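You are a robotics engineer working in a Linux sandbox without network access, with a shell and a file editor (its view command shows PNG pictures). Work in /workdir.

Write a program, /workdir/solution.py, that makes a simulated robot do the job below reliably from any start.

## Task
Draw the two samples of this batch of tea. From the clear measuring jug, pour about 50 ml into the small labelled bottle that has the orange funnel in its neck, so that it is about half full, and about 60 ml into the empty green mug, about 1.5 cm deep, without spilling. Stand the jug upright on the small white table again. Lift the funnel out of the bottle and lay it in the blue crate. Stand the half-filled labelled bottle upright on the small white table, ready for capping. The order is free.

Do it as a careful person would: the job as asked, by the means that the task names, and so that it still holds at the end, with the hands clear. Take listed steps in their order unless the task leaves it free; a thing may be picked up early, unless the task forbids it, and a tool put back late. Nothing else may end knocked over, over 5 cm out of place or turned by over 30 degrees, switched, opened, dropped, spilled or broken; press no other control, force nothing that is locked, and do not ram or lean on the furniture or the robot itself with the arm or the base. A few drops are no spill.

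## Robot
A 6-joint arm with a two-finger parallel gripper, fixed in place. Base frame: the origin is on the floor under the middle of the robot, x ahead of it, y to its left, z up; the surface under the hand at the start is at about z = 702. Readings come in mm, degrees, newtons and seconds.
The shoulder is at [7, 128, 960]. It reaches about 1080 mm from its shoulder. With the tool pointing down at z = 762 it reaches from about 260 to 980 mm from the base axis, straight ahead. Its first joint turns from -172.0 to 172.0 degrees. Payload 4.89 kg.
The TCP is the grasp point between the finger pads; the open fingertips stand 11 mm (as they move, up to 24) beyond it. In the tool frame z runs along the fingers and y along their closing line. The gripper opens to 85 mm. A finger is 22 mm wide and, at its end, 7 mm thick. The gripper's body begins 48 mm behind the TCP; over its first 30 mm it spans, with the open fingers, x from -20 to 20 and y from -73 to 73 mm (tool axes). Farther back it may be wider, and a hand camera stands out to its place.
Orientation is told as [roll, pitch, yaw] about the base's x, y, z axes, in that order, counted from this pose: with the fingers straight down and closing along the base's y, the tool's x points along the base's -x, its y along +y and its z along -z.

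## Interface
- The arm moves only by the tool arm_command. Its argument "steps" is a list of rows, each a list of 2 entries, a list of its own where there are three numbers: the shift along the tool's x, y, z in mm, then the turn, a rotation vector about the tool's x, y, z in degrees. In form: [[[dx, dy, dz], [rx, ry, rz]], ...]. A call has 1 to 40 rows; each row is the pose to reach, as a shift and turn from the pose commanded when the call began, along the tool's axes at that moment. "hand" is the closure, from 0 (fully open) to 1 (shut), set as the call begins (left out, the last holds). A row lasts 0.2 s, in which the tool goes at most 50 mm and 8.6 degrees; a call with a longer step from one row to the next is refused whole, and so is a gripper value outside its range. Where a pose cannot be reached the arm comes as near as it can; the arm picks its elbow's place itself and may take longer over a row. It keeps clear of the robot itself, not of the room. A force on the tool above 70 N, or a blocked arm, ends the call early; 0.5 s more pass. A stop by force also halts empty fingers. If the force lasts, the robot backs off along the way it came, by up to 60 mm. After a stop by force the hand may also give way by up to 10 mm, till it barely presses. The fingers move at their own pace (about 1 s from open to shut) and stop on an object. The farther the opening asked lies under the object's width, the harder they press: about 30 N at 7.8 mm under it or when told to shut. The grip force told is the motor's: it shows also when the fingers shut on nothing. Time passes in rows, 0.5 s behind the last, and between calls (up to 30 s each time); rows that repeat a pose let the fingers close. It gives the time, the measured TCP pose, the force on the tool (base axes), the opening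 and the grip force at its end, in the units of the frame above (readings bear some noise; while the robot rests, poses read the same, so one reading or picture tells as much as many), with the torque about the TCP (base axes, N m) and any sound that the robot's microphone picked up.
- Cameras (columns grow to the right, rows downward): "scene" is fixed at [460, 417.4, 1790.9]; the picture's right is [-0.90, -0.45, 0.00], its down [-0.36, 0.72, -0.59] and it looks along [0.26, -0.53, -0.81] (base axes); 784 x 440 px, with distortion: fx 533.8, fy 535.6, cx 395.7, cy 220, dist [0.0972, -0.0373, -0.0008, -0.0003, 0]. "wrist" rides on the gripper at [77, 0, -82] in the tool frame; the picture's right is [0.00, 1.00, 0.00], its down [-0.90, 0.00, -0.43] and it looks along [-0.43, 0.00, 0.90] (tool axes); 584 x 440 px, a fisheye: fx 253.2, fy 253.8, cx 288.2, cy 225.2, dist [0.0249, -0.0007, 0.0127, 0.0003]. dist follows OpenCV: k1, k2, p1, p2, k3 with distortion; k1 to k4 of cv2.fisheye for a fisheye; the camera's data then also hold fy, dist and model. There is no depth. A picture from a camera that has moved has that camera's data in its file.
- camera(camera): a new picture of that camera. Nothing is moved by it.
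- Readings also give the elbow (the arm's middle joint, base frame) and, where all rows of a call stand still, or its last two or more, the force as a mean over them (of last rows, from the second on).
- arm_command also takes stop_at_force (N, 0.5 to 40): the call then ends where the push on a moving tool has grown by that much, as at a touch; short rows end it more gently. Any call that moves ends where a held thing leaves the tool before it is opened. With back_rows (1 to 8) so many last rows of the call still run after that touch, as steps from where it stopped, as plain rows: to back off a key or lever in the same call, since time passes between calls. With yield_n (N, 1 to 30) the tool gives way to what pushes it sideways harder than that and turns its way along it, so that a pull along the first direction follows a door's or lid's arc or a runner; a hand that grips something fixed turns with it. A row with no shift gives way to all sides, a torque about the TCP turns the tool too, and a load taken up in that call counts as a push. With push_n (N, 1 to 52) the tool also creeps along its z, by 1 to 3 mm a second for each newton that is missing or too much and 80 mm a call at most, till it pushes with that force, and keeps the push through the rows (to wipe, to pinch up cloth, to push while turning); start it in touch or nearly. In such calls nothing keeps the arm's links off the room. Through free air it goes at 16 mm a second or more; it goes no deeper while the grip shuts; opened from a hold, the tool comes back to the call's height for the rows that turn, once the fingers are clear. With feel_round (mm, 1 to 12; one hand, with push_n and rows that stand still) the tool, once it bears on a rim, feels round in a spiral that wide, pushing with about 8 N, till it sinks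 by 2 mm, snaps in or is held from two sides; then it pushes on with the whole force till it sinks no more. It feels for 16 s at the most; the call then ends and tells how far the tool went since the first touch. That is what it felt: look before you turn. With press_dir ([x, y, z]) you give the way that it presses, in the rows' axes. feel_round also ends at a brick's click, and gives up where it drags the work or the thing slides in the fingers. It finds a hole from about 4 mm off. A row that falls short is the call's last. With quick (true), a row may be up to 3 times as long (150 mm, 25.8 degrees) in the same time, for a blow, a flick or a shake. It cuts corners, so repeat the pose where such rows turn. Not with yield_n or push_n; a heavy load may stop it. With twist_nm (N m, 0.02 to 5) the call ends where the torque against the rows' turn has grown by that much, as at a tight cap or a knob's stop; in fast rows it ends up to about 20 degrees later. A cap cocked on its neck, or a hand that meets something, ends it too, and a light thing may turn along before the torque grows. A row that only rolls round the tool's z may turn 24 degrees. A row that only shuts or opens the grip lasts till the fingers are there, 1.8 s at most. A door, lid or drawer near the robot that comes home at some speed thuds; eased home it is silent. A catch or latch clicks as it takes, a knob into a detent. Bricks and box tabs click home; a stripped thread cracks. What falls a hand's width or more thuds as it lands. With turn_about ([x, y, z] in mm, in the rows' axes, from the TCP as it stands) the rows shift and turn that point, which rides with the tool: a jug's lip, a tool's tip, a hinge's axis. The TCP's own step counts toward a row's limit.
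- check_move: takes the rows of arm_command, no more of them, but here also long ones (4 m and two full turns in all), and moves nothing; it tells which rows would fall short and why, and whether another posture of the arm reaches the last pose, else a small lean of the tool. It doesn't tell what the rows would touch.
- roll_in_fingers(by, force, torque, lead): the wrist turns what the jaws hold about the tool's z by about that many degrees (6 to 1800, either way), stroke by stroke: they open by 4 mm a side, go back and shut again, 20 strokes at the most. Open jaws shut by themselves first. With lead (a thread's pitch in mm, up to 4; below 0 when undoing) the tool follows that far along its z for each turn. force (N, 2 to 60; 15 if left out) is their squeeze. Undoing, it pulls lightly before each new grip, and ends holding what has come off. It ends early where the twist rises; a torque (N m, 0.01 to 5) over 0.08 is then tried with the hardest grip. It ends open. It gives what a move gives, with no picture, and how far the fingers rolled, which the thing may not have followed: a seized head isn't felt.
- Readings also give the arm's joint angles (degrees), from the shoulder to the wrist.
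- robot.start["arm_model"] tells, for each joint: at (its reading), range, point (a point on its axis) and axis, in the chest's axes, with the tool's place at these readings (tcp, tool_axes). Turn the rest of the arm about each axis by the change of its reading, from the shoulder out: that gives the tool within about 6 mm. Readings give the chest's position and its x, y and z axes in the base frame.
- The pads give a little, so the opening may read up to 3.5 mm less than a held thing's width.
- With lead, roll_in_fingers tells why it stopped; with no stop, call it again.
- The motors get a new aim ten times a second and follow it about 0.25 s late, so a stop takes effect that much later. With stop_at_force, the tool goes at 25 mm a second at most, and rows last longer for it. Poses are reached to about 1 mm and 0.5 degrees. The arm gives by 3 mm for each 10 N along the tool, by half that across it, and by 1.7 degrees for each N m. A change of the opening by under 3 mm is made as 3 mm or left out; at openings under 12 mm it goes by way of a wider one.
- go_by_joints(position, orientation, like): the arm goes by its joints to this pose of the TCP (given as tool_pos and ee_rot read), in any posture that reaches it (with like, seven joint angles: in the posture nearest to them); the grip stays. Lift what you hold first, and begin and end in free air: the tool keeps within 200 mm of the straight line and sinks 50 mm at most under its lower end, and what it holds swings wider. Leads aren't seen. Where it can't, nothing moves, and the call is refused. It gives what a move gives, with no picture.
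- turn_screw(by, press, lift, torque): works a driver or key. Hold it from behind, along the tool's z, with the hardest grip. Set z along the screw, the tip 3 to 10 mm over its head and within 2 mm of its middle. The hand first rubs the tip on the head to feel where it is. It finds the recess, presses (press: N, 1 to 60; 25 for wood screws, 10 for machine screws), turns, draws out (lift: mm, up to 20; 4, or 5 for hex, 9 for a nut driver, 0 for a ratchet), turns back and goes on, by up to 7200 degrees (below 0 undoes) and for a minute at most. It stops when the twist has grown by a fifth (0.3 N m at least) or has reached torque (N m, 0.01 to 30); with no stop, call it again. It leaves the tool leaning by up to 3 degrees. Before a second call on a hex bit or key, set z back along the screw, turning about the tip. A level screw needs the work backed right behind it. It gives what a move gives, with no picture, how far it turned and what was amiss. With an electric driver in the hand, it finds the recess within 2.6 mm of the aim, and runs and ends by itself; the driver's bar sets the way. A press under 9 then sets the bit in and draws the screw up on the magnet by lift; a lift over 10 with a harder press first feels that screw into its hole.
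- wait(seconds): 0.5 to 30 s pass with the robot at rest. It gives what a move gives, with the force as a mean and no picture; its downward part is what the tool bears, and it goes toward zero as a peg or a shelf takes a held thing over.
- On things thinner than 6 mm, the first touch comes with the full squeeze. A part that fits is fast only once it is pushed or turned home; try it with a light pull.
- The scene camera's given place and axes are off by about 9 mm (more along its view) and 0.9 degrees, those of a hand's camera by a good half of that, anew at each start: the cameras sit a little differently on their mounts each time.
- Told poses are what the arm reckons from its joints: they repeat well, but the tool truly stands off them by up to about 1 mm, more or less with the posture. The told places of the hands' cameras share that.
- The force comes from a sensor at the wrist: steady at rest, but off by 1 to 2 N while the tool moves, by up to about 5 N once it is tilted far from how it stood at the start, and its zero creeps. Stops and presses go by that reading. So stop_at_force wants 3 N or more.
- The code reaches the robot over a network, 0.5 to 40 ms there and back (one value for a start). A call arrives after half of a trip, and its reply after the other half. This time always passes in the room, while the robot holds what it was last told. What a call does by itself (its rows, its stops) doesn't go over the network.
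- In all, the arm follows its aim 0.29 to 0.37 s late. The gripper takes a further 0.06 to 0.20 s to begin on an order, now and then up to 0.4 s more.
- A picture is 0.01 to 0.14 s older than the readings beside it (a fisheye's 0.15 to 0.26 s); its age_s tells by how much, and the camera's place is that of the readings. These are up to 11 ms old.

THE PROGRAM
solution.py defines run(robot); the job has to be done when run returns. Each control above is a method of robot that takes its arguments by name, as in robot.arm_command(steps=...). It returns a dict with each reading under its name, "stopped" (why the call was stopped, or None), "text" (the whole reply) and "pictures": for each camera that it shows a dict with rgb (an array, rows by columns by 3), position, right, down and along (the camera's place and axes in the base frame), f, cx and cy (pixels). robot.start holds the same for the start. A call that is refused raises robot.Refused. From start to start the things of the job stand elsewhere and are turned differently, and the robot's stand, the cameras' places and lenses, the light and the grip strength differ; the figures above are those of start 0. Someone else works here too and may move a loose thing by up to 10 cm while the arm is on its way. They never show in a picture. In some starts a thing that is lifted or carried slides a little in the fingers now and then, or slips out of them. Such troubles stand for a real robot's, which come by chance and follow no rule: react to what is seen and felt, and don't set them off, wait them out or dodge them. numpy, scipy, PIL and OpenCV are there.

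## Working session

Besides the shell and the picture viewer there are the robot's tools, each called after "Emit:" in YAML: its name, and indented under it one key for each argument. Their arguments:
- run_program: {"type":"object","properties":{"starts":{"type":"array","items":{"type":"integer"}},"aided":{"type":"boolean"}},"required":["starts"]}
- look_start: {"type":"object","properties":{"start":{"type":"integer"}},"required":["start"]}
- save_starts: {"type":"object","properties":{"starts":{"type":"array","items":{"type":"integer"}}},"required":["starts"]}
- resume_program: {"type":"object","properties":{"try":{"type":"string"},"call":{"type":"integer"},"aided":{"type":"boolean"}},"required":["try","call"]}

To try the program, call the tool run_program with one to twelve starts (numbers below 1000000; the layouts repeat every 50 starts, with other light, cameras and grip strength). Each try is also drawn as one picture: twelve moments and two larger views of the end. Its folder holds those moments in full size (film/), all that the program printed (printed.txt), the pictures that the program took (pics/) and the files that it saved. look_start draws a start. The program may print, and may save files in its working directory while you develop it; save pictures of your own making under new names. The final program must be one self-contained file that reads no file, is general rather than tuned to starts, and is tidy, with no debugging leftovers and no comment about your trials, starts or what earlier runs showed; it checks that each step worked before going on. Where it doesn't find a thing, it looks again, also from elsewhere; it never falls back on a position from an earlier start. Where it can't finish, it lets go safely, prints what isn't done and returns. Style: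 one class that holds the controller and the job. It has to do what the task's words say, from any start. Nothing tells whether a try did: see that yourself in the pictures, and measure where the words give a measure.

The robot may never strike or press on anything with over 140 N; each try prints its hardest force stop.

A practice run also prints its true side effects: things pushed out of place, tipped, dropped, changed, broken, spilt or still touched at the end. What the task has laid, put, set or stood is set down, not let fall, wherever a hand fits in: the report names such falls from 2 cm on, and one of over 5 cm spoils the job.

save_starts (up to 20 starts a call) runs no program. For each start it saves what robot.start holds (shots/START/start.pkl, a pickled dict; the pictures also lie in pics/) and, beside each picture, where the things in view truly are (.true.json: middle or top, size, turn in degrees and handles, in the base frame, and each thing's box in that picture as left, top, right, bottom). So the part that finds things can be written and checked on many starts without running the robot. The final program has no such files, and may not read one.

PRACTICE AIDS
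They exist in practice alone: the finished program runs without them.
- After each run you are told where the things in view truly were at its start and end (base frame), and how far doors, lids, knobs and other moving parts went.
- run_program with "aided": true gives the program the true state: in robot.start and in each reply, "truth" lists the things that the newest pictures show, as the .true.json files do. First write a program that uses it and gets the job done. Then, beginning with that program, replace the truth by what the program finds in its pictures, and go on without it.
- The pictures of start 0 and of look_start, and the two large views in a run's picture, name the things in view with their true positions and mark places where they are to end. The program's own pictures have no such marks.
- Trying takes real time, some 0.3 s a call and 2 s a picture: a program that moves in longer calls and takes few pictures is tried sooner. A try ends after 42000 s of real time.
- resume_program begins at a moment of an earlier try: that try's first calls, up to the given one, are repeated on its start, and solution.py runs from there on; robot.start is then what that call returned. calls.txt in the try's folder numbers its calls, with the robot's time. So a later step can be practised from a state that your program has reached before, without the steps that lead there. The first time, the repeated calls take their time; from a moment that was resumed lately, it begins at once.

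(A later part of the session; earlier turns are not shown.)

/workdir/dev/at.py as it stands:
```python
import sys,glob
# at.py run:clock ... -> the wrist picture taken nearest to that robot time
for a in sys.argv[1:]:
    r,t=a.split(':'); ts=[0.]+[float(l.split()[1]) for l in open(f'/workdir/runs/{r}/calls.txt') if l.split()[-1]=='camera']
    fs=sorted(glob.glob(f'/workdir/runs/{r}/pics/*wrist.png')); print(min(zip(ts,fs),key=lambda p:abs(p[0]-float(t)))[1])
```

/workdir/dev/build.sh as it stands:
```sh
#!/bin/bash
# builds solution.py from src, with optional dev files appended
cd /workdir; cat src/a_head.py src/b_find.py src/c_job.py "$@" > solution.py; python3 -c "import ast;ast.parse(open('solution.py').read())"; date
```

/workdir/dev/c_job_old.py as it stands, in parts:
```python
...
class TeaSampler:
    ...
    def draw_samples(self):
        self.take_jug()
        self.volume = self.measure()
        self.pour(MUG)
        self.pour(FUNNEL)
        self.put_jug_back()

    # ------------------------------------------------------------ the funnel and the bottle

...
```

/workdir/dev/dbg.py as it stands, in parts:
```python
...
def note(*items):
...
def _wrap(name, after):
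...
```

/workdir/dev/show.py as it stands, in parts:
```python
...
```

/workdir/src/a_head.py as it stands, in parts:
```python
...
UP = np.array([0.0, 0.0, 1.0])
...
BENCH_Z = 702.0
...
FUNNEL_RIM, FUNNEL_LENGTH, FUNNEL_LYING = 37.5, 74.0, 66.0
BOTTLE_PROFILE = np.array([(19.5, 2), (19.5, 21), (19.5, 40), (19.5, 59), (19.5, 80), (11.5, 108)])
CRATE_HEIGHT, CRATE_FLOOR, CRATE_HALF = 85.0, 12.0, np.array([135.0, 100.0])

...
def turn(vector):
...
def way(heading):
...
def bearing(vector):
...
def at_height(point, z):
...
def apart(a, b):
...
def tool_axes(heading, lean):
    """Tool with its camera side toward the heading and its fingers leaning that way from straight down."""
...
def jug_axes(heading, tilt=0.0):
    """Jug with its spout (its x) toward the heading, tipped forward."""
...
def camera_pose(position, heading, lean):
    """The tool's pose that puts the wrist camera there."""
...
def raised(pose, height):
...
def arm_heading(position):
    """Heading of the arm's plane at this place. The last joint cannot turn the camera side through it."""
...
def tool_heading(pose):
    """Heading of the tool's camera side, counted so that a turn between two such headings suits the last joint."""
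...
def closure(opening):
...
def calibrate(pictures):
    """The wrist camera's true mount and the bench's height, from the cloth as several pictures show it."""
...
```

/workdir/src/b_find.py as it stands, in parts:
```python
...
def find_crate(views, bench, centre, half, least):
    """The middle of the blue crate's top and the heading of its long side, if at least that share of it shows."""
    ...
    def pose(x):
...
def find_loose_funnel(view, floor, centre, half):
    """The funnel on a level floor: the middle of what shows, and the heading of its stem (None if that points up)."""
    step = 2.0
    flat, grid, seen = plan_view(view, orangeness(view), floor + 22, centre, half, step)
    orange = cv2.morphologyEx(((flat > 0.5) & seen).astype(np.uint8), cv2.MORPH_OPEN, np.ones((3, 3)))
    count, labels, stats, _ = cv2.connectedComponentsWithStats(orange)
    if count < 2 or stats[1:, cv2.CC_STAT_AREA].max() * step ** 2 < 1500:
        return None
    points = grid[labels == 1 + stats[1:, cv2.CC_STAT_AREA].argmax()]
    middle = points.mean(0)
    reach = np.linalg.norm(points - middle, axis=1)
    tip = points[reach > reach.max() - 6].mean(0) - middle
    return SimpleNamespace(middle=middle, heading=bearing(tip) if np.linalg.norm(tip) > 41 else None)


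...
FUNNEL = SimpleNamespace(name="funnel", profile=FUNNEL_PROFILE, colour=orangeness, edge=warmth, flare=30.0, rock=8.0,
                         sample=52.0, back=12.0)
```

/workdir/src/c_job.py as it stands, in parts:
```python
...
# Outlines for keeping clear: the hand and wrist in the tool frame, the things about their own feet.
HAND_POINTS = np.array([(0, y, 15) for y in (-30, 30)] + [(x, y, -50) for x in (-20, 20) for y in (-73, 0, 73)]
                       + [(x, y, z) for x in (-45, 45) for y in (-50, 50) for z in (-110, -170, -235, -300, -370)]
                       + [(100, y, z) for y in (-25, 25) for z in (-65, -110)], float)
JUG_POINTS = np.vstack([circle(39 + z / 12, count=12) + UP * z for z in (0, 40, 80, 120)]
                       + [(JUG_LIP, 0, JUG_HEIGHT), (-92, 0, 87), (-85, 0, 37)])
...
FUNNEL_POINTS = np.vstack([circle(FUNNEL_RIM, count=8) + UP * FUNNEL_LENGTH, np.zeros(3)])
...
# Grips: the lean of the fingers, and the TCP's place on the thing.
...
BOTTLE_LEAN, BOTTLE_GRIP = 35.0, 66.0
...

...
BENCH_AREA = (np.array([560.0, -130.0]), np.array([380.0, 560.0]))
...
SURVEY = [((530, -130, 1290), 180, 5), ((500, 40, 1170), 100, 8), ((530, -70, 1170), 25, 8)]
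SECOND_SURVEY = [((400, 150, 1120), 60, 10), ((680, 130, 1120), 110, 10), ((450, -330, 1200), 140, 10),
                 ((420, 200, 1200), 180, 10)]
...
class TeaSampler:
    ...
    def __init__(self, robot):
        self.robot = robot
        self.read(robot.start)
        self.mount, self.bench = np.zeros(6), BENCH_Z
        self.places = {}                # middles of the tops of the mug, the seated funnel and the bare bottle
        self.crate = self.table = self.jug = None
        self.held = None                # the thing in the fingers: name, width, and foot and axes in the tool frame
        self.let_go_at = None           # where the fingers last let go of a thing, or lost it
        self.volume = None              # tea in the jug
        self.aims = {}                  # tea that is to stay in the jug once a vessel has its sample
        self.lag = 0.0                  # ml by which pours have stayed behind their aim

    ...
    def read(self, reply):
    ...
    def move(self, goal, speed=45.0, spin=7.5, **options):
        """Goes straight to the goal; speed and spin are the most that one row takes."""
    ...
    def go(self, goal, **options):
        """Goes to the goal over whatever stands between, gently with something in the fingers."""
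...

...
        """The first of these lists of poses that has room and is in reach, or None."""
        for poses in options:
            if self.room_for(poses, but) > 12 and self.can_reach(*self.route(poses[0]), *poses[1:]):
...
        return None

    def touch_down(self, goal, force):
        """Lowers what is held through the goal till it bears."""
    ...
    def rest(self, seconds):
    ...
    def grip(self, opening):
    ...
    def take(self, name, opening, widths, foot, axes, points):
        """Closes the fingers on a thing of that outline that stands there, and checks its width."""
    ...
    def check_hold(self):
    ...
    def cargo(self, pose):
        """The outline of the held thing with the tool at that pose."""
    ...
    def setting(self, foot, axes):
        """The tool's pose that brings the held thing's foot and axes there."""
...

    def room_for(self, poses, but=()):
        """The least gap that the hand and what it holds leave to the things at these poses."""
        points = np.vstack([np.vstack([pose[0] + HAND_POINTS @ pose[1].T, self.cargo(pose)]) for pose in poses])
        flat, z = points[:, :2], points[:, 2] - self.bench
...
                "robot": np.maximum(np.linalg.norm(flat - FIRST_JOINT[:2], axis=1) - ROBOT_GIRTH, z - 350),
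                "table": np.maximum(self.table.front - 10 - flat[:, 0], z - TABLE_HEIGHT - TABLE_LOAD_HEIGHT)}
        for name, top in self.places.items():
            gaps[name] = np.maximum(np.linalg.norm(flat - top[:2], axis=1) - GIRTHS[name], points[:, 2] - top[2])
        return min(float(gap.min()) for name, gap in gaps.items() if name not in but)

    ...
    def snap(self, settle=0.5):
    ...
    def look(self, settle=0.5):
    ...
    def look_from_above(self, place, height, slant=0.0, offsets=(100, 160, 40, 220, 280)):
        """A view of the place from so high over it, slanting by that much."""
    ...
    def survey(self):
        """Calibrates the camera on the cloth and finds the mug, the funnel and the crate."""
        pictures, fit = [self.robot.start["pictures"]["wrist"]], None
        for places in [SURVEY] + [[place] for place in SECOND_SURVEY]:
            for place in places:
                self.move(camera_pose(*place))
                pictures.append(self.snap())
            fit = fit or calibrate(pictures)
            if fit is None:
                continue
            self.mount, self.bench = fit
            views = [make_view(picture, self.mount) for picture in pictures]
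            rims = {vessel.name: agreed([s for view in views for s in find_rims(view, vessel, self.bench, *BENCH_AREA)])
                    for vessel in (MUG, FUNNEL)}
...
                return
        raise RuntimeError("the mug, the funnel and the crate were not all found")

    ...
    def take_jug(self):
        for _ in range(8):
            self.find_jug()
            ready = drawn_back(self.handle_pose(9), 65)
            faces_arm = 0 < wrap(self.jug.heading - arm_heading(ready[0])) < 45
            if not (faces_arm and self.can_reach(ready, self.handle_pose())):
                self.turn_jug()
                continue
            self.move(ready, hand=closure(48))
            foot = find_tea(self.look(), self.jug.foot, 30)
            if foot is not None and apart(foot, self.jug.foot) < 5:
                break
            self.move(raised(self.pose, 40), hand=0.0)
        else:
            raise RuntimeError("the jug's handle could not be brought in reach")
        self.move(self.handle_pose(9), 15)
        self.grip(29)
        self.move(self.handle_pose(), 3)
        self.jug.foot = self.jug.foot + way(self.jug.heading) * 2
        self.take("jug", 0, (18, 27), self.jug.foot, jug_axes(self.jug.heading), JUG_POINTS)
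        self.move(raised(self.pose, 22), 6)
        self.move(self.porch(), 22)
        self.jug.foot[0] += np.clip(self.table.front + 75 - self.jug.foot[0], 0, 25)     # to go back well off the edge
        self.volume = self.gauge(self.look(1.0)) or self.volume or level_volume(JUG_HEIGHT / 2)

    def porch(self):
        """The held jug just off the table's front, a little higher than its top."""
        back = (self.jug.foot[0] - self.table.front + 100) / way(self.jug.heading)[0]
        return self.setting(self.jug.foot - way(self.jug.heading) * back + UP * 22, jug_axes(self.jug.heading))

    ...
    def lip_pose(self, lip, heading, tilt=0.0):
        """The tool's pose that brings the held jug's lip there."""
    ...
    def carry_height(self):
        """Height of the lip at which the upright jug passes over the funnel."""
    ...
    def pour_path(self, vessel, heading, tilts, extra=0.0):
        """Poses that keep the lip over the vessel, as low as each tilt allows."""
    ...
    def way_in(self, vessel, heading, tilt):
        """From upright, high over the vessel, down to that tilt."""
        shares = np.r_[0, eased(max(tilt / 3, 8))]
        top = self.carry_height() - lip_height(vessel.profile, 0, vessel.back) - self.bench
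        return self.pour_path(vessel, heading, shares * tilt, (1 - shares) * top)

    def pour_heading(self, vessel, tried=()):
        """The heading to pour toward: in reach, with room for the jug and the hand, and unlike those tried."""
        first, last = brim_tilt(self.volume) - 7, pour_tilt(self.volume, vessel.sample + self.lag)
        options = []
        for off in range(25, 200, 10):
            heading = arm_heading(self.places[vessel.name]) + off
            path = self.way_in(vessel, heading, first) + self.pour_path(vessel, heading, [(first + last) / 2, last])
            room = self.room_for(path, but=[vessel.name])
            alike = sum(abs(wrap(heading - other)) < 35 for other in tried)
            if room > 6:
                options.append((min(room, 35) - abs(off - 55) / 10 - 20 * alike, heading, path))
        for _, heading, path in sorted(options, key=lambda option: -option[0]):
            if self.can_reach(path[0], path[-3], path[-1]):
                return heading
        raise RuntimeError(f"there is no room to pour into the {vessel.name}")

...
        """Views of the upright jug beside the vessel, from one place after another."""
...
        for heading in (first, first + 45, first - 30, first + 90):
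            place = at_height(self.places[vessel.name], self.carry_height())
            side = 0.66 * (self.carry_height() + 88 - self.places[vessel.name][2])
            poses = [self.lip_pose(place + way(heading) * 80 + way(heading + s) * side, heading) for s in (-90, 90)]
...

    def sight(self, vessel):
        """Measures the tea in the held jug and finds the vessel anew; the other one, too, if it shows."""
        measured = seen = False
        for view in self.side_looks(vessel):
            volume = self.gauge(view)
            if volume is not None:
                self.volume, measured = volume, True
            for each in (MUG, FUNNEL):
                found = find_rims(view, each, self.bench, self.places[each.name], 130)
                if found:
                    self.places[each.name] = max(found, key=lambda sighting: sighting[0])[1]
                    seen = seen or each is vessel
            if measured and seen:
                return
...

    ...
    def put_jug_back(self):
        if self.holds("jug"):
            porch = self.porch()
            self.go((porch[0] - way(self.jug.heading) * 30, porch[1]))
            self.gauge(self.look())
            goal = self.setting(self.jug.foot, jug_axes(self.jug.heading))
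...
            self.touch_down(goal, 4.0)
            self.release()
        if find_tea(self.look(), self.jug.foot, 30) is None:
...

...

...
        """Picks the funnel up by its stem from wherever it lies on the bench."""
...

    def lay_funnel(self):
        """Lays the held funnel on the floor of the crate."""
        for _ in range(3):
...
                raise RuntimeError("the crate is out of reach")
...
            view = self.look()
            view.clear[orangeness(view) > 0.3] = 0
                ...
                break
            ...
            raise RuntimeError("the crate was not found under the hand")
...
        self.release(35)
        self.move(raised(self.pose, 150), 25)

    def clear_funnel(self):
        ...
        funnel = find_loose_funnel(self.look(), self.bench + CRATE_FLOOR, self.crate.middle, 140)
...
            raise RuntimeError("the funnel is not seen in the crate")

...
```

View /workdir/pics/a.png

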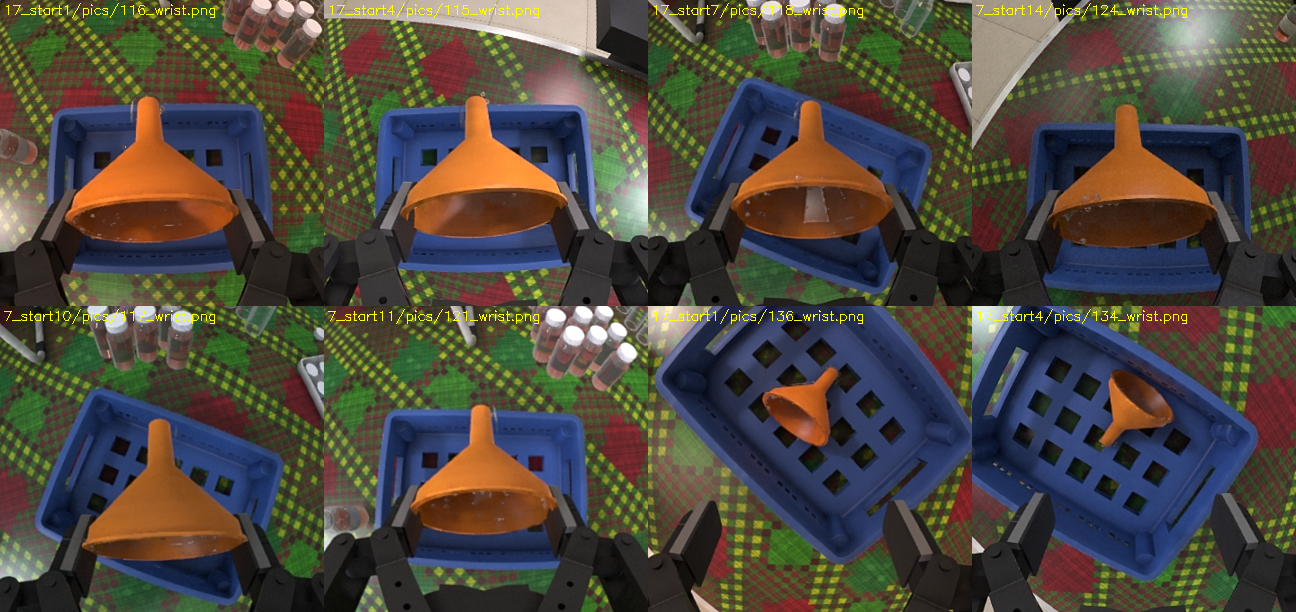

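```bash
cd /workdir && grep "held\|off" runs/017_*/log.txt | grep -v "None$\|left the tool" | sed 's/runs.017_start//;s/.log.txt//' | cut -c1-110; python3 - <<'E'
h=open('src/a_head.py').read()
h=h.replace("CRATE_HEIGHT, CRATE_FLOOR, CRATE_HALF = 85.0, 12.0, np.array([135.0, 100.0])","CRATE_HEIGHT, CRATE_FLOOR, CRATE_WALL, CRATE_HALF = 85.0, 12.0, 19.0, np.array([135.0, 100.0])")
open('src/a_head.py','w').write(h)
c=open('src/c_job.py').read()
def rep(a,b):
    global c
    assert c.count(a)==1,(c.count(a),a)
    c=c.replace(a,b)
i=c.index("HAND_POINTS ="); j=c.index("JUG_POINTS =")
c=c[:i]+'''HAND_POINTS = np.array([(x, y, z) for x in (-11, 11) for y, z in ((-50, 12), (50, 12), (-62, -20), (62, -20))]
                       + [(x, y, z) for x in (-20, 20) for y in (-73, -36, 0, 36, 73) for z in (-48, -78)]
                       + [(x, y, -80) for x in (-38, 38) for y in (-25, 0, 25)]
                       + [(x, y, z) for x in (-45, 45) for y in (-50, 0, 50) for z in (-115, -170, -235, -300, -370)]
                       + [(100, y, z) for y in (-25, 25) for z in (-65, -110)], float)
'''+c[j:]
rep("FUNNEL_LEAN = -28.0","FUNNEL_LEAN = -35.0")
rep('''        beside = np.abs((flat - self.crate.middle[:2]) @ turn([0, 0, self.crate.heading])[:2, :2]) - CRATE_HALF
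        gaps = {"bench": 2 * z, "crate": np.maximum(beside.max(1), z - CRATE_HEIGHT),
''','''        beside = self.beside_crate(points)
        gaps = {"bench": 2 * z, "crate": np.maximum(beside, z - CRATE_HEIGHT),
                "crate's wall": np.maximum(np.maximum(beside, -beside - CRATE_WALL), z - CRATE_HEIGHT),
''')
rep('''    def room_for(self''','''    def beside_crate(self, points):
        """How far the points lie outside the crate's outline; below zero within it."""
        return (np.abs((points - self.crate.middle) @ turn([0, 0, self.crate.heading]))[..., :2] - CRATE_HALF).max(-1)

    def room_for(self''')
rep('''    def choose(self, options, but=()):''','''    def choose(self, options, but=(), room=12.0):''')
rep("if self.room_for(poses, but) > 12 and","if self.room_for(poses, but) > room and")
rep("self.move(raised(self.pose, 22), 6)","self.move(raised(self.pose, JUG_LIFT), 6)")
rep("* back + UP * 22, jug_axes","* back + UP * JUG_LIFT, jug_axes")
rep('''            self.move(raised(goal, 22), 22, 4)
            self.move(raised(goal, 12), 5)
''','''            self.move(raised(goal, JUG_LIFT), 22, 4)
''')
rep("JUG_LEAN, JUG_GRIP = 35.0, np.array([-63.0, 0.0, 97.0])","JUG_LEAN, JUG_GRIP, JUG_LIFT = 35.0, np.array([-63.0, 0.0, 97.0]), 25.0")
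i=c.index("    def take_fallen_funnel"); j=c.index("    def lay_funnel")
c=c[:i]+'''    def find_fallen_funnel(self):
        """The funnel where it lies, on the bench or in the crate, seen from straight above."""
        for place in SURVEY + SECOND_SURVEY:
            self.go(camera_pose(*place))
            funnel = find_loose_funnel(self.look(), self.bench, *BENCH_AREA)
            for _ in range(2):
                if funnel:
                    floor = self.bench + CRATE_FLOOR * (self.beside_crate(funnel.middle) < 0)
                    funnel = find_loose_funnel(self.look_from_above(funnel.middle, 260), floor, funnel.middle, 130)
            if funnel:
                return funnel
        raise RuntimeError("the funnel was not found")

    def take_fallen_funnel(self):
        """Picks the funnel up by its stem. One that is in the crate stays if it barely fell or the hand doesn't fit."""
        self.places.pop(FUNNEL.name, None)
        funnel = self.find_fallen_funnel()
        in_crate = self.beside_crate(funnel.middle) < 0
        if in_crate and self.let_go_at[2] < self.bench + CRATE_HEIGHT:
            return
        if funnel.heading is None:
            tip, axes = funnel.middle + UP * FUNNEL_LENGTH, jug_axes(0, 180)
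            stem, headings = tip - UP * 8, arm_heading(tip) + np.array([90, 180, 135, 45])
        else:
            tip, axes = funnel.middle + way(funnel.heading) * 52 + UP * 5, jug_axes(funnel.heading, -FUNNEL_LYING)
            stem, headings = tip - way(funnel.heading) * 12 + UP * 21, (funnel.heading, funnel.heading + 180)
        grips = [(stem, tool_axes(heading, 0)) for heading in headings]
        poses = self.choose(([raised(grip, 110), grip] for grip in grips), but=["crate"], room=4)
        if poses:
            self.go(poses[0], hand=closure(45))
            self.move(poses[1], 10, stop_at_force=10)
            self.take(FUNNEL.name, 0, (5, 35), tip, axes, FUNNEL_POINTS)
            self.move(raised(self.pose, 110), 15)
        elif not in_crate:
            raise RuntimeError("there is no room to grip the fallen funnel")

    def laying_poses(self):
        """The hand high over the crate, and down in it with the funnel as it will rest."""
        tilt = 180.0 if (self.pose[1] @ self.held.axes)[2, 2] < -0.5 else FUNNEL_LYING
        options = []
        for heading in self.crate.heading + np.arange(0, 360, 15):
            position, tool = self.setting(np.zeros(3), jug_axes(heading, -tilt))
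            points = self.cargo((position, tool))
            under = at_height((points.max(0) + points.min(0)) / 2, points[:, 2].min())
            for ahead in (0, 12, 24):
                goal = position - under + at_height(self.crate.middle + way(heading) * ahead, self.bench + CRATE_FLOOR), tool
                merit = min(self.room_for([goal], but=["crate", "bench"]), 12) - ahead / 12
                options.append((merit - abs(tool_heading(goal) - tool_heading(self.pose)) / 90, [raised(goal, 190), goal]))
        options.sort(key=lambda option: -option[0])
        poses = self.choose((poses for _, poses in options), but=["crate", "bench"], room=2)
        if poses is None:
            raise RuntimeError("the crate is out of reach")
        return poses

'''+c[j:]
rep('''            poses = self.choose(self.laying_poses(), but=["crate", "bench"])
            if poses is None:
                raise RuntimeError("the crate is out of reach")
            self.go(poses[0])
            view = self.look()''','''            self.go(self.laying_poses()[0])
            view = self.look()''')
rep('''        self.move(raised(poses[1], 22), 22)
        self.touch_down(poses[1], 3.0)
''','''        over, goal = self.laying_poses()
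        self.go(over)
        self.move(raised(goal, 20), 22)
        self.touch_down(goal, 3.0)
''')
rep("if not funnel or not self.in_crate(funnel.middle):","if not funnel or self.beside_crate(funnel.middle) > -CRATE_WALL:")
open('src/c_job.py','w').write(c)
s=open('src/b_find.py').read()
s=s.replace("    return SimpleNamespace(middle=middle, heading=bearing(tip) if np.linalg.norm(tip) > 41 else None)","    return SimpleNamespace(middle=at_height(middle, floor), heading=bearing(tip) if np.linalg.norm(tip) > 41 else None)")
s=s.replace('"""The funnel on a level floor: the middle of what shows, and the heading of its stem (None if that points up)."""','"""The funnel on a level floor: the spot under its middle, and its stem\'s heading (None if that points up)."""')
open('src/b_find.py','w').write(s)
d=open('dev/dbg.py').read()
d+='''_wrap('laying_poses', lambda s, r: note('  lay', tool_heading(r[1]) - s.crate.heading, s.room_for([r[1]], but=['crate', 'bench'])))
def _fin(s, r):
    if not s.held: s.go(camera_pose((450, -100, 1420), 20, 15)); s.look()
_wrap('run', _fin)
'''
open('dev/dbg.py','w').write(d)
E
cat > dev/x_fake.py <<'E'


# dev: pretend things were moved (shift the beliefs), and drop the funnel on purpose
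_rng = np.random.default_rng(5)
def _off():
    return way(_rng.uniform(0, 360)) * _rng.uniform(70, 100)
def _moved(s, r):
    global _rng
    if getattr(s, 'faked', 0): return
    s.faked = 1; _rng = np.random.default_rng(int(abs(s.robot.start['tool_pos'][0])))
    for n in ('mug', 'funnel'): s.places[n] = s.places[n] + _off()
    s.crate.middle = s.crate.middle + _off() * 0.6
    note('FAKE', s.places['mug'], s.places['funnel'], s.crate.middle)
_wrap('survey_table', _moved)
def _moved2(s, r):
    s.places['funnel'] = s.places['funnel'] + _off()
_wrap('put_jug_back', _moved2)
def _drop(s, r):
    if r and not getattr(s, 'dropped', 0):
        s.dropped = 1
        k = int(abs(s.robot.start['tool_pos'][0])) % 3
        b = s.places['bottle']
        to = at_height(s.crate.middle, 900) if k == 0 else at_height(b + [110, -40 * k, 0], 900)
        s.go((to, s.pose[1])); s.move((at_height(to, 830 if k < 2 else 870), s.pose[1]), 20); note('DROP', to); s.grip(85); s.check_hold()
_wrap('take_seated_funnel', _drop)
def _moved3(s, r):
    s.places['bottle'] = s.places['bottle'] + _off()
_wrap('clear_funnel', _moved3)
E
dev/build.sh dev/dbg.py dev/x_fake.py
```

```text
12:69.7   held [ 2.4  0.1 -5.8] [0.4 3.2 0. ] 304.0
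12:75.1   held [ 1.5 -0.2 -2.7] [-0.1  1.7  0. ] 303.8
13:72.6   held [ 2.3  0.4 -5.2] [-0.1  2.9 -0. ] 306.9
14:44.3   held [-2.7 -0.1  3.2] [-0.  -0.6 -0. ] 372.3
3:44.5   held [-1.1 -1.5  2.7] [ 0.1 -0.3 -0. ] 371.6
6:42.8   held [ 1.1 -0.1  2.6] [-0.  -0.5 -0. ] 371.9
7:48.8   held [ 0.9 -0.4 -2.6] [0.1 2.  0. ] 370.5
7:77.6   held [ 2.8 -0.1 -6.6] [-0.1  4.3  0. ] 304.7
8:43.7   held [-0.3 -1.2  3.8] [ 0.2 -0.2  0. ] 371.2
8:100.2   held [ 3.5 -0.1 -6.8] [ 0.1  4.7 -0. ] 254.0
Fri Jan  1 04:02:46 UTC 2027
```

Emit:
run_program:
  starts: [16,18,19,20,21,22]

```text
start 16: the program ran to its end; ended at 256 s after 150 calls; force stops 0; side effects: none; picture: runs/018_start16/film.png
truly, at the start (base frame, mm): measuring jug middle [957.0, 131.0, 1009.0], turned 10.0 degrees; labelled sample bottle middle [620.0, -50.0, 756.0], turned -90.0 degrees; tasting mug middle [350.0, 87.0, 749.0], turned -120.0 degrees; white lap table top [1015.0, -50.0, 949.0], turned -90.0 degrees; small orange funnel middle [620.0, -50.0, 815.0], turned -90.0 degrees; crate top [639.0, -324.0, 714.0], turned 159.0 degrees
truly, at the end (base frame, mm): measuring jug middle [959.0, 131.0, 1009.0], turned 10.0 degrees; labelled sample bottle middle [620.0, -50.0, 756.0], turned -90.0 degrees; tasting mug middle [350.0, 87.0, 749.0], turned -120.0 degrees; white lap table top [1015.0, -50.0, 949.0], turned -90.0 degrees; small orange funnel middle [620.0, -50.0, 815.0], turned -90.0 degrees; crate top [639.0, -324.0, 714.0], turned 159.0 degrees
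truly, parts that move: left table leg turns from 0 (shut) to 99 (open) degrees: -0 at the start, -0 to -0 on the way, -0 at the end; phone side button slides from 0 (shut) to 1 (open) mm: -0 at the start, -0 to -0 on the way, -0 at the end
Poured 63 ml into the mug.
Trouble: the funnel and the tea in the jug are not both to be seen.
Trouble: the funnel and the tea in the jug are not both to be seen.
Trouble: the funnel and the tea in the jug are not both to be seen.
Trouble: the funnel and the tea in the jug are not both to be seen.
Not done: pour the bottle's sample; lay the funnel in the crate; stand the bottle on the white table.

start 18: the program ran to its end; ended at 256 s after 164 calls; force stops 0; side effects: none; picture: runs/018_start18/film.png
truly, at the start (base frame, mm): measuring jug middle [957.0, 81.0, 1009.0], turned 10.0 degrees; labelled sample bottle middle [620.0, -100.0, 756.0], turned -90.0 degrees; tasting mug middle [456.0, 96.0, 749.0], turned 117.0 degrees; white lap table top [1015.0, -100.0, 949.0], turned -90.0 degrees; small orange funnel middle [620.0, -100.0, 815.0], turned -90.0 degrees; crate top [541.0, -478.0, 714.0], turned -179.0 degrees
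truly, at the end (base frame, mm): measuring jug middle [959.0, 82.0, 1009.0], turned 10.0 degrees; labelled sample bottle middle [908.0, -290.0, 1003.0], turned -135.0 degrees; tasting mug middle [456.0, 96.0, 749.0], turned 117.0 degrees; white lap table top [1015.0, -100.0, 949.0], turned -90.0 degrees; small orange funnel middle [549.0, -463.0, 735.0], turned -71.0 degrees; crate top [541.0, -478.0, 714.0], turned -179.0 degrees
truly, parts that move: right table leg turns from 0 (shut) to 99 (open) degrees: -0 at the start, -0 to -0 on the way, -0 at the end
Poured 60 ml into the mug.
Poured 53 ml into the funnel.
Trouble: the funnel slipped out of the fingers.
The job is done.

start 19: the program ran to its end; ended at 252 s after 150 calls; force stops 0; side effects: none; picture: runs/018_start19/film.png
truly, at the start (base frame, mm): measuring jug middle [907.0, 131.0, 1009.0], turned 10.0 degrees; labelled sample bottle middle [570.0, -50.0, 756.0], turned -90.0 degrees; tasting mug middle [327.0, 112.0, 749.0], turned -50.0 degrees; white lap table top [965.0, -50.0, 949.0], turned -90.0 degrees; small orange funnel middle [570.0, -50.0, 815.0], turned -90.0 degrees; crate top [362.0, -390.0, 714.0], turned -74.0 degrees
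truly, at the end (base frame, mm): measuring jug middle [909.0, 133.0, 1009.0], turned 10.0 degrees; labelled sample bottle middle [570.0, -50.0, 756.0], turned -90.0 degrees; tasting mug middle [327.0, 112.0, 749.0], turned -50.0 degrees; white lap table top [965.0, -50.0, 949.0], turned -90.0 degrees; small orange funnel middle [570.0, -50.0, 815.0], turned -90.0 degrees; crate top [362.0, -390.0, 714.0], turned -74.0 degrees
truly, parts that move: left table leg turns from 0 (shut) to 99 (open) degrees: -0 at the start, -0 to -0 on the way, -0 at the end
Poured 63 ml into the mug.
Trouble: the funnel and the tea in the jug are not both to be seen.
Trouble: the funnel and the tea in the jug are not both to be seen.
Trouble: the funnel and the tea in the jug are not both to be seen.
Trouble: the funnel and the tea in the jug are not both to be seen.
Not done: pour the bottle's sample; lay the funnel in the crate; stand the bottle on the white table.

start 20: the program ran to its end; ended at 235 s after 150 calls; force stops 0; side effects: none; picture: runs/018_start20/film.png
truly, at the start (base frame, mm): measuring jug middle [907.0, 131.0, 1009.0], turned 10.0 degrees; labelled sample bottle middle [570.0, -50.0, 756.0], turned -90.0 degrees; tasting mug middle [634.0, 166.0, 749.0], turned 131.0 degrees; white lap table top [965.0, -50.0, 949.0], turned -90.0 degrees; small orange funnel middle [570.0, -50.0, 815.0], turned -90.0 degrees; crate top [372.0, -187.0, 714.0], turned -84.0 degrees
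truly, at the end (base frame, mm): measuring jug middle [909.0, 132.0, 1009.0], turned 11.0 degrees; labelled sample bottle middle [857.0, -233.0, 1003.0], turned -136.0 degrees; tasting mug middle [634.0, 166.0, 749.0], turned 131.0 degrees; white lap table top [965.0, -50.0, 949.0], turned -90.0 degrees; small orange funnel middle [364.0, -188.0, 735.0], turned -75.0 degrees; crate top [372.0, -187.0, 714.0], turned -84.0 degrees
truly, parts that move: left table leg turns from 0 (shut) to 99 (open) degrees: -0 at the start, -0 to -0 on the way, -0 at the end; right table leg turns from 0 (shut) to 99 (open) degrees: -0 at the start, -0 to -0 on the way, -0 at the end
Poured 63 ml into the mug.
Poured 57 ml into the funnel.
Trouble: a move fell short (out of reach).
The job is done.

start 21: the program ran to its end; ended at 224 s after 132 calls; force stops 0; side effects: none; picture: runs/018_start21/film.png
truly, at the start (base frame, mm): measuring jug middle [957.0, 131.0, 1009.0], turned 10.0 degrees; labelled sample bottle middle [620.0, -50.0, 756.0], turned -90.0 degrees; tasting mug middle [452.0, -37.0, 749.0], turned 84.0 degrees; white lap table top [1015.0, -50.0, 949.0], turned -90.0 degrees; small orange funnel middle [620.0, -50.0, 815.0], turned -90.0 degrees; crate top [462.0, -313.0, 714.0], turned -19.0 degrees
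truly, at the end (base frame, mm): measuring jug middle [959.0, 131.0, 1009.0], turned 10.0 degrees; labelled sample bottle middle [620.0, -50.0, 756.0], turned -90.0 degrees; tasting mug middle [452.0, -37.0, 749.0], turned 84.0 degrees; white lap table top [1015.0, -50.0, 949.0], turned -90.0 degrees; small orange funnel middle [620.0, -50.0, 815.0], turned -90.0 degrees; crate top [462.0, -313.0, 714.0], turned -19.0 degrees
Trouble: the mug and the tea in the jug are not both to be seen.
Trouble: the mug and the tea in the jug are not both to be seen.
Trouble: the mug and the tea in the jug are not both to be seen.
Trouble: the mug and the tea in the jug are not both to be seen.
Not done: pour the mug's sample; pour the bottle's sample; lay the funnel in the crate; stand the bottle on the white table.

start 22: the program ran to its end; ended at 245 s after 147 calls; force stops 0; side effects: none; picture: runs/018_start22/film.png
truly, at the start (base frame, mm): measuring jug middle [957.0, 131.0, 1009.0], turned 10.0 degrees; labelled sample bottle middle [620.0, -50.0, 756.0], turned -90.0 degrees; tasting mug middle [417.0, 71.0, 749.0], turned -64.0 degrees; white lap table top [1015.0, -50.0, 949.0], turned -90.0 degrees; small orange funnel middle [620.0, -50.0, 815.0], turned -90.0 degrees; crate top [413.0, -244.0, 714.0], turned -73.0 degrees
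truly, at the end (base frame, mm): measuring jug middle [958.0, 132.0, 1009.0], turned 9.0 degrees; labelled sample bottle middle [911.0, -243.0, 1003.0], turned -154.0 degrees; tasting mug middle [417.0, 71.0, 749.0], turned -64.0 degrees; white lap table top [1015.0, -50.0, 949.0], turned -90.0 degrees; small orange funnel middle [384.0, -279.0, 735.0], turned -30.0 degrees; crate top [413.0, -244.0, 714.0], turned -73.0 degrees
truly, parts that move: phone side button slides from 0 (shut) to 1 (open) mm: -0 at the start, -0 to -0 on the way, -0 at the end; right table leg turns from 0 (shut) to 99 (open) degrees: -0 at the start, -0 to -0 on the way, -0 at the end
Poured 61 ml into the mug.
Poured 53 ml into the funnel.
Trouble: a move fell short (out of reach).
The job is done.
```

```bash
cd /workdir
grep "take jug" runs/017_*/log.txt | sed 's/runs.017_start//;s/.log.txt:[0-9.]* take jug//' | paste -s; for s in 21 16; do echo == $s; cut -c1-130 runs/018_start$s/log.txt | sed -n '2,14p'; done; for s in 18 20 22; do echo == $s; sed -n '/down jug/,$p' runs/018_start$s/log.txt | cut -c1-150 | grep -v stands; done; python3 dev/show.py pics/a.png 0.6 4 - $(ls runs/018_start21/pics/*wrist.png | sed -n '10,17p')
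```

```text
1 22.3 22.5	10 22.4 42.7	11 22.4 39.1	12 22.5 40.3	13 22.4 38.9	14 22.4 28.8	15 22.4 32.9	3 22.4 31.3	4 22.3 30.6	6 22.4 27.8	7 22.3 22.0	8 22.5 27.1
== 21
20.0 FAKE [390.1   9.8 797. ] [622.9  44.4 853. ] [ 474.8 -349.8  787. ]
25.8 jug [972.  133.4 949. ] 10.2
37.1 take jug 22.6 36.8
44.3   held [-1.2  0.1  3. ] [ 0.1 -0.6  0. ] 372.5
79.2 recover [514.5 164.2 976.8] 22.6 None
116.8 recover [515.2 164.2 977.3] 22.6 None
154.4 recover [515.9 163.9 979.1] 22.6 None
192.3 recover [516.2 163.8 976.9] 22.6 None
211.1 down jug [910.  121.9] 2.7 w 22.6
== 16
20.0 FAKE [407.5  34.8 797. ] [704.1 -46.8 853. ] [ 656.9 -365.5  787. ]
26.2 jug [972.3 133.2 949. ] 9.9
38.0 take jug 22.3 31.7
51.6 sight mug 368.9 [359.3 103.3] [704.1 -46.8]
60.1   rim mug [ 0.8 -0.9] 100
69.2 pour mug True head 89.2 amount 62.0 lag 0.0
74.5 sight mug 306.3 [359.7 103.1] [704.1 -46.8]
109.2 recover [ 607.3 -178.4  981.2] 22.3 None
147.3 recover [ 607.8 -178.2  980.8] 22.3 None
185.2 recover [ 606.3 -177.7  981.7] 22.3 None
223.6 recover [ 607.4 -177.8  980.9] 22.3 None
241.7 down jug [909.8 122.5] 0.7 w 22.3
== 18
119.8 down jug [909.6  74.6] 0.5 w 22.3
141.0   rim funnel [1.3 0.2] 100
145.1 take funnel 72.7 11.0
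154.2 DROP [ 561.  -418.3  900. ]
156.1 recover [ 560.3 -418.7  830.3] 85.2 None
165.5   loose [ 547.4 -464.9] None
171.7   loose [ 546.8 -456.3] 79.1
173.7   loose [ 547.2 -456.6] 78.8
183.7 take funnel 14.9 25.3
186.6   lay 75.0 13.0
189.7   crate [ 541.  -463.3] 0.0
189.7   lay 75.0 13.0
192.6   crate [ 541.  -473.3] 0.0
192.6   lay 75.0 13.0
200.2 down funnel [ 554.5 -443.5] 0.7 w 14.9
209.8   loose [ 545.4 -479.8] 76.1
218.5   bottle sight_bottle [ 622.5 -100.9  702. ]
221.8   bottle take_bottle [ 620.  -100.4  702. ]
226.6 take bottle 37.9 15.5
242.0 down bottle [ 907.9 -288.8] 0.1 w 37.9
== 20
129.1 down jug [859.9 123.2] 1.7 w 22.5
151.0   rim funnel [1.1 0.3] 100
154.9 take funnel 72.0 9.3
160.7   off [73.1 47.   8.3] 0.1 None ['go', '_drop', 'g']
161.8 recover [ 405.2 -156.6  908.3] 72.0 None
163.1   lay 90.1 10.1
169.0   crate [ 372.  -188.6] 96.0
169.0   lay 90.1 10.1
171.5   crate [ 372.  -183.6] 96.0
171.5   lay 90.1 10.1
178.8 down funnel [ 397.4 -183. ] 1.6 w 72.0
186.5   loose [ 383.3 -183.2] -170.1
197.4   bottle sight_bottle [568.8 -49.6 702.1]
200.8   bottle take_bottle [569.8 -51.1 702.1]
205.8 take bottle 37.2 20.3
221.1 down bottle [ 856.4 -232.7] -0.2 w 37.2
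== 22
132.0 down jug [907.9 123.2] 0.5 w 22.4
154.2   rim funnel [1.3 0.6] 100
158.3 take funnel 71.5 7.3
166.4   off [-0.7  0.3 25.4] 0.1 None ['move', '_drop', 'g']
167.6 recover [ 415.4 -192.8  855.5] 71.3 None
168.9   lay 120.3 13.7
176.1   crate [ 411.1 -243.2] 108.0
176.1   lay 120.3 13.7
179.0   crate [ 411.1 -243.2] 108.0
179.0   lay 120.3 13.7
186.5 down funnel [ 403.1 -250.2] 1.4 w 71.3
194.3   loose [ 396. -263.] -125.6
206.6   bottle sight_bottle [620.6 -50.8 702. ]
211.0   bottle take_bottle [619.6 -50.8 702. ]
216.6 take bottle 37.6 12.4
231.3 down bottle [ 907.8 -240.1] 4.7 w 37.2
```

View /workdir/pics/a.png

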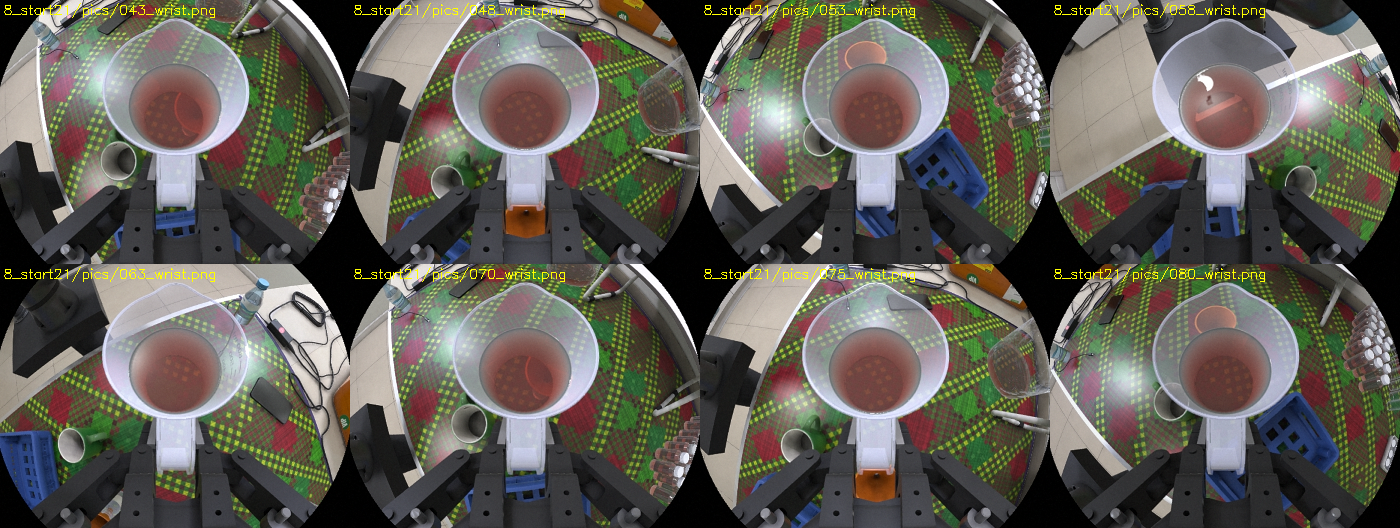

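```bash
cd /workdir && python3 - <<'E'
c=open('src/c_job.py').read()
def rep(a,b):
    global c
    assert c.count(a)==1,(c.count(a),a)
    c=c.replace(a,b)
i=c.index("    def side_looks"); j=c.index("    def sight(")
c=c[:i]+'''    def side_looks(self, vessel):
        """Views of the upright jug beside the vessel, close by and from farther off, from one side after another."""
        first = self.pour_heading(vessel)
        for heading in first + np.array([0, 50, -30, 100]):
            for ahead, slope in ((80, 0.66), (-5, 0.95)):
                place = self.places[vessel.name]
                lip = at_height(place + way(heading) * ahead, self.carry_height())
                poses = [self.lip_pose(lip + way(heading + side) * slope * (lip[2] + 88 - place[2]), heading)
                         for side in (-90, 90)]
                for pose in sorted(poses, key=lambda pose: apart(pose[0], self.pose[0])):
                    if self.choose([[pose]]):
                        self.go(pose)
                        yield self.look(1.2)

'''+c[j:]
rep('''        raise RuntimeError(f"the {vessel.name} and the tea in the jug are not both to be seen")''','''        self.put_jug_back()
        self.survey()
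        raise RuntimeError(f"the {vessel.name} and the tea did not both show with the jug in hand")''')
rep('''        pictures, fit = [self.robot.start["pictures"]["wrist"]], None
''','''        pictures = [self.snap()]
''')
rep('''            fit = fit or calibrate(pictures)
            if fit is None:
                continue
            self.mount, self.bench = fit
''','''            if self.mount is None:
                self.mount, self.bench = calibrate(pictures) or (None, BENCH_Z)
            if self.mount is None:
                continue
''')
rep('''            self.crate = find_crate(views, self.bench, *BENCH_AREA, least=0.5)
            if self.crate and all(rim is not None for rim in rims.values()):
                self.places = rims
''','''            crate = find_crate(views, self.bench, *BENCH_AREA, least=0.5)
            if crate and all(rim is not None for rim in rims.values()):
                self.places, self.crate = rims, crate
''')
rep("self.mount, self.bench = np.zeros(6), BENCH_Z","self.mount, self.bench = None, BENCH_Z")
rep('''"""From upright, high over the vessel, down to that tilt."""''','''"""From upright, high over the vessel, down to that tilt and a little over the pouring height."""''')
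rep("shares * tilt, (1 - shares) * top)","shares * tilt, (1 - shares) * top + shares * 8)")
rep('''            path = self.way_in(vessel, heading, first) + self.pour_path(vessel, heading, [(first + last) / 2, last])''','''            path = self.way_in(vessel, heading, first) + self.pour_path(vessel, heading, np.linspace(first, last, 3))''')
open('src/c_job.py','w').write(c)
f=open('dev/x_fake.py').read()
f=f.replace("""        to = at_height(s.crate.middle, 900) if k == 0 else at_height(b + [110, -40 * k, 0], 900)
        s.go((to, s.pose[1])); s.move((at_height(to, 830 if k < 2 else 870), s.pose[1]), 20)""","""        to = at_height(b + [70, -90 if s.places['mug'][0] > 550 else 90, 0], 930)
        s.go((to, s.pose[1])); s.move((at_height(to, 800 + 40 * k), s.pose[1]), 20)""")
open('dev/x_fake.py','w').write(f)
E
dev/build.sh dev/dbg.py dev/x_fake.py
```

```text
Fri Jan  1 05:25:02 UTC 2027
```

Emit:
run_program:
  starts: [16,19,21,23,24,26]

```text
start 16: the program ran to its end; ended at 260 s after 166 calls; force stops 0; side effects: none; picture: runs/019_start16/film.png
truly, at the start (base frame, mm): measuring jug middle [957.0, 131.0, 1009.0], turned 10.0 degrees; labelled sample bottle middle [620.0, -50.0, 756.0], turned -90.0 degrees; tasting mug middle [350.0, 87.0, 749.0], turned -120.0 degrees; white lap table top [1015.0, -50.0, 949.0], turned -90.0 degrees; small orange funnel middle [620.0, -50.0, 815.0], turned -90.0 degrees; crate top [639.0, -324.0, 714.0], turned 159.0 degrees
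truly, at the end (base frame, mm): 
truly, parts that move: left table leg turns from 0 (shut) to 99 (open) degrees: -0 at the start, -0 to -0 on the way, -0 at the end; phone side button slides from 0 (shut) to 1 (open) mm: -0 at the start, -0 to -0 on the way, -0 at the end
Poured 63 ml into the mug.
Poured 52 ml into the funnel.
Trouble: the funnel slipped out of the fingers.
The job is done.

start 19: the program ran to its end; ended at 260 s after 166 calls; force stops 0; side effects: none; picture: runs/019_start19/film.png
truly, at the start (base frame, mm): measuring jug middle [907.0, 131.0, 1009.0], turned 10.0 degrees; labelled sample bottle middle [570.0, -50.0, 756.0], turned -90.0 degrees; tasting mug middle [327.0, 112.0, 749.0], turned -50.0 degrees; white lap table top [965.0, -50.0, 949.0], turned -90.0 degrees; small orange funnel middle [570.0, -50.0, 815.0], turned -90.0 degrees; crate top [362.0, -390.0, 714.0], turned -74.0 degrees
truly, at the end (base frame, mm): measuring jug middle [909.0, 131.0, 1009.0], turned 10.0 degrees; labelled sample bottle middle [856.0, -235.0, 1003.0], turned -136.0 degrees; tasting mug middle [327.0, 112.0, 749.0], turned -50.0 degrees; white lap table top [965.0, -50.0, 949.0], turned -90.0 degrees; small orange funnel middle [354.0, -390.0, 735.0], turned -68.0 degrees; crate top [362.0, -390.0, 714.0], turned -74.0 degrees
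truly, parts that move: phone side button slides from 0 (shut) to 1 (open) mm: -0 at the start, -0 to -0 on the way, -0 at the end; left table leg turns from 0 (shut) to 99 (open) degrees: -0 at the start, -0 to -0 on the way, -0 at the end; right table leg turns from 0 (shut) to 99 (open) degrees: -0 at the start, -0 to -0 on the way, -0 at the end
Poured 61 ml into the mug.
Poured 53 ml into the funnel.
Trouble: the funnel slipped out of the fingers.
The job is done.

start 21: the program ran to its end; ended at 266 s after 170 calls; force stops 0; side effects: none; picture: runs/019_start21/film.png
truly, at the start (base frame, mm): measuring jug middle [957.0, 131.0, 1009.0], turned 10.0 degrees; labelled sample bottle middle [620.0, -50.0, 756.0], turned -90.0 degrees; tasting mug middle [452.0, -37.0, 749.0], turned 84.0 degrees; white lap table top [1015.0, -50.0, 949.0], turned -90.0 degrees; small orange funnel middle [620.0, -50.0, 815.0], turned -90.0 degrees; crate top [462.0, -313.0, 714.0], turned -19.0 degrees
truly, at the end (base frame, mm): measuring jug middle [959.0, 132.0, 1009.0], turned 10.0 degrees; labelled sample bottle middle [906.0, -222.0, 1003.0], turned -135.0 degrees; tasting mug middle [452.0, -37.0, 749.0], turned 84.0 degrees; white lap table top [1015.0, -50.0, 949.0], turned -90.0 degrees; small orange funnel middle [448.0, -325.0, 735.0], turned -73.0 degrees; crate top [462.0, -313.0, 714.0], turned -19.0 degrees
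truly, parts that move: left table leg turns from 0 (shut) to 99 (open) degrees: -0 at the start, -0 to -0 on the way, -0 at the end; right table leg turns from 0 (shut) to 99 (open) degrees: -0 at the start, -0 to -0 on the way, -0 at the end
Poured 64 ml into the mug.
Poured 51 ml into the funnel.
Trouble: the funnel slipped out of the fingers.
The job is done.

start 23: the program ran to its end; ended at 247 s after 171 calls; force stops 0; side effects: none; picture: runs/019_start23/film.png
truly, at the start (base frame, mm): measuring jug middle [907.0, 181.0, 1009.0], turned 10.0 degrees; labelled sample bottle middle [570.0, 0.0, 756.0], turned -90.0 degrees; tasting mug middle [571.0, 159.0, 749.0], turned -112.0 degrees; white lap table top [965.0, 0.0, 949.0], turned -90.0 degrees; small orange funnel middle [570.0, 0.0, 815.0], turned -90.0 degrees; crate top [417.0, -318.0, 714.0], turned -158.0 degrees
truly, at the end (base frame, mm): measuring jug middle [910.0, 181.0, 1009.0], turned 9.0 degrees; labelled sample bottle middle [857.0, -188.0, 1003.0], turned -138.0 degrees; tasting mug middle [571.0, 159.0, 749.0], turned -112.0 degrees; white lap table top [965.0, 0.0, 949.0], turned -90.0 degrees; small orange funnel middle [408.0, -330.0, 735.0], turned -134.0 degrees; crate top [417.0, -318.0, 714.0], turned -158.0 degrees
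truly, parts that move: right table leg turns from 0 (shut) to 99 (open) degrees: -0 at the start, -0 to -0 on the way, -0 at the end
Poured 66 ml into the mug.
Poured 53 ml into the funnel.
Trouble: the funnel slipped out of the fingers.
The job is done.

start 24: the program ran to its end; ended at 481 s after 299 calls; force stops 0; side effects: jug tipped; spilled 309 ml or g; something was spilt; picture: runs/019_start24/film.png
truly, at the start (base frame, mm): measuring jug middle [907.0, 131.0, 1009.0], turned 10.0 degrees; labelled sample bottle middle [570.0, -50.0, 756.0], turned -90.0 degrees; tasting mug middle [616.0, 79.0, 749.0], turned 134.0 degrees; white lap table top [965.0, -50.0, 949.0], turned -90.0 degrees; small orange funnel middle [570.0, -50.0, 815.0], turned -90.0 degrees; crate top [403.0, -271.0, 714.0], turned -62.0 degrees
truly, at the end (base frame, mm): measuring jug middle [721.0, 334.0, 739.0], turned -152.0 degrees; labelled sample bottle middle [521.0, -74.0, 723.0], turned 113.0 degrees; tasting mug middle [615.0, 79.0, 749.0], turned 134.0 degrees; white lap table top [966.0, -50.0, 949.0], turned -90.0 degrees; small orange funnel middle [581.0, -55.0, 728.0], turned 152.0 degrees; crate top [403.0, -271.0, 714.0], turned -62.0 degrees
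truly, parts that move: right table leg turns from 0 (shut) to 99 (open) degrees: -0 at the start, -0 to -0 on the way, -0 at the end; left table leg turns from 0 (shut) to 99 (open) degrees: -0 at the start, -0 to -0 on the way, -0 at the end
Poured 65 ml into the mug.
Trouble: the mug, the funnel and the crate were not all found.
Trouble: a move fell short (out of reach).
Trouble: the jug was not found standing on the white table.
Trouble: the jug was not found standing on the white table.
Not done: pour the bottle's sample; stand the jug on the white table; lay the funnel in the crate; stand the bottle on the white table.

start 26: the program ran to its end; ended at 84 s after 58 calls; force stops 0; side effects: none; picture: runs/019_start26/film.png
truly, at the start (base frame, mm): measuring jug middle [957.0, 181.0, 1009.0], turned 10.0 degrees; labelled sample bottle middle [620.0, 0.0, 756.0], turned -90.0 degrees; tasting mug middle [763.0, 78.0, 749.0], turned 114.0 degrees; white lap table top [1015.0, 0.0, 949.0], turned -90.0 degrees; small orange funnel middle [620.0, 0.0, 815.0], turned -90.0 degrees; crate top [473.0, -390.0, 714.0], turned -107.0 degrees
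truly, at the end (base frame, mm): measuring jug middle [959.0, 181.0, 1009.0], turned 10.0 degrees; labelled sample bottle middle [620.0, 0.0, 756.0], turned -90.0 degrees; tasting mug middle [763.0, 78.0, 749.0], turned 114.0 degrees; white lap table top [1015.0, 0.0, 949.0], turned -90.0 degrees; small orange funnel middle [620.0, 0.0, 815.0], turned -90.0 degrees; crate top [473.0, -390.0, 714.0], turned -107.0 degrees
Trouble: there is no room to pour into the mug.
Trouble: there is no room to pour into the mug.
Trouble: there is no room to pour into the mug.
Trouble: there is no room to pour into the mug.
Not done: pour the mug's sample; pour the bottle's sample; lay the funnel in the crate; stand the bottle on the white table.
```

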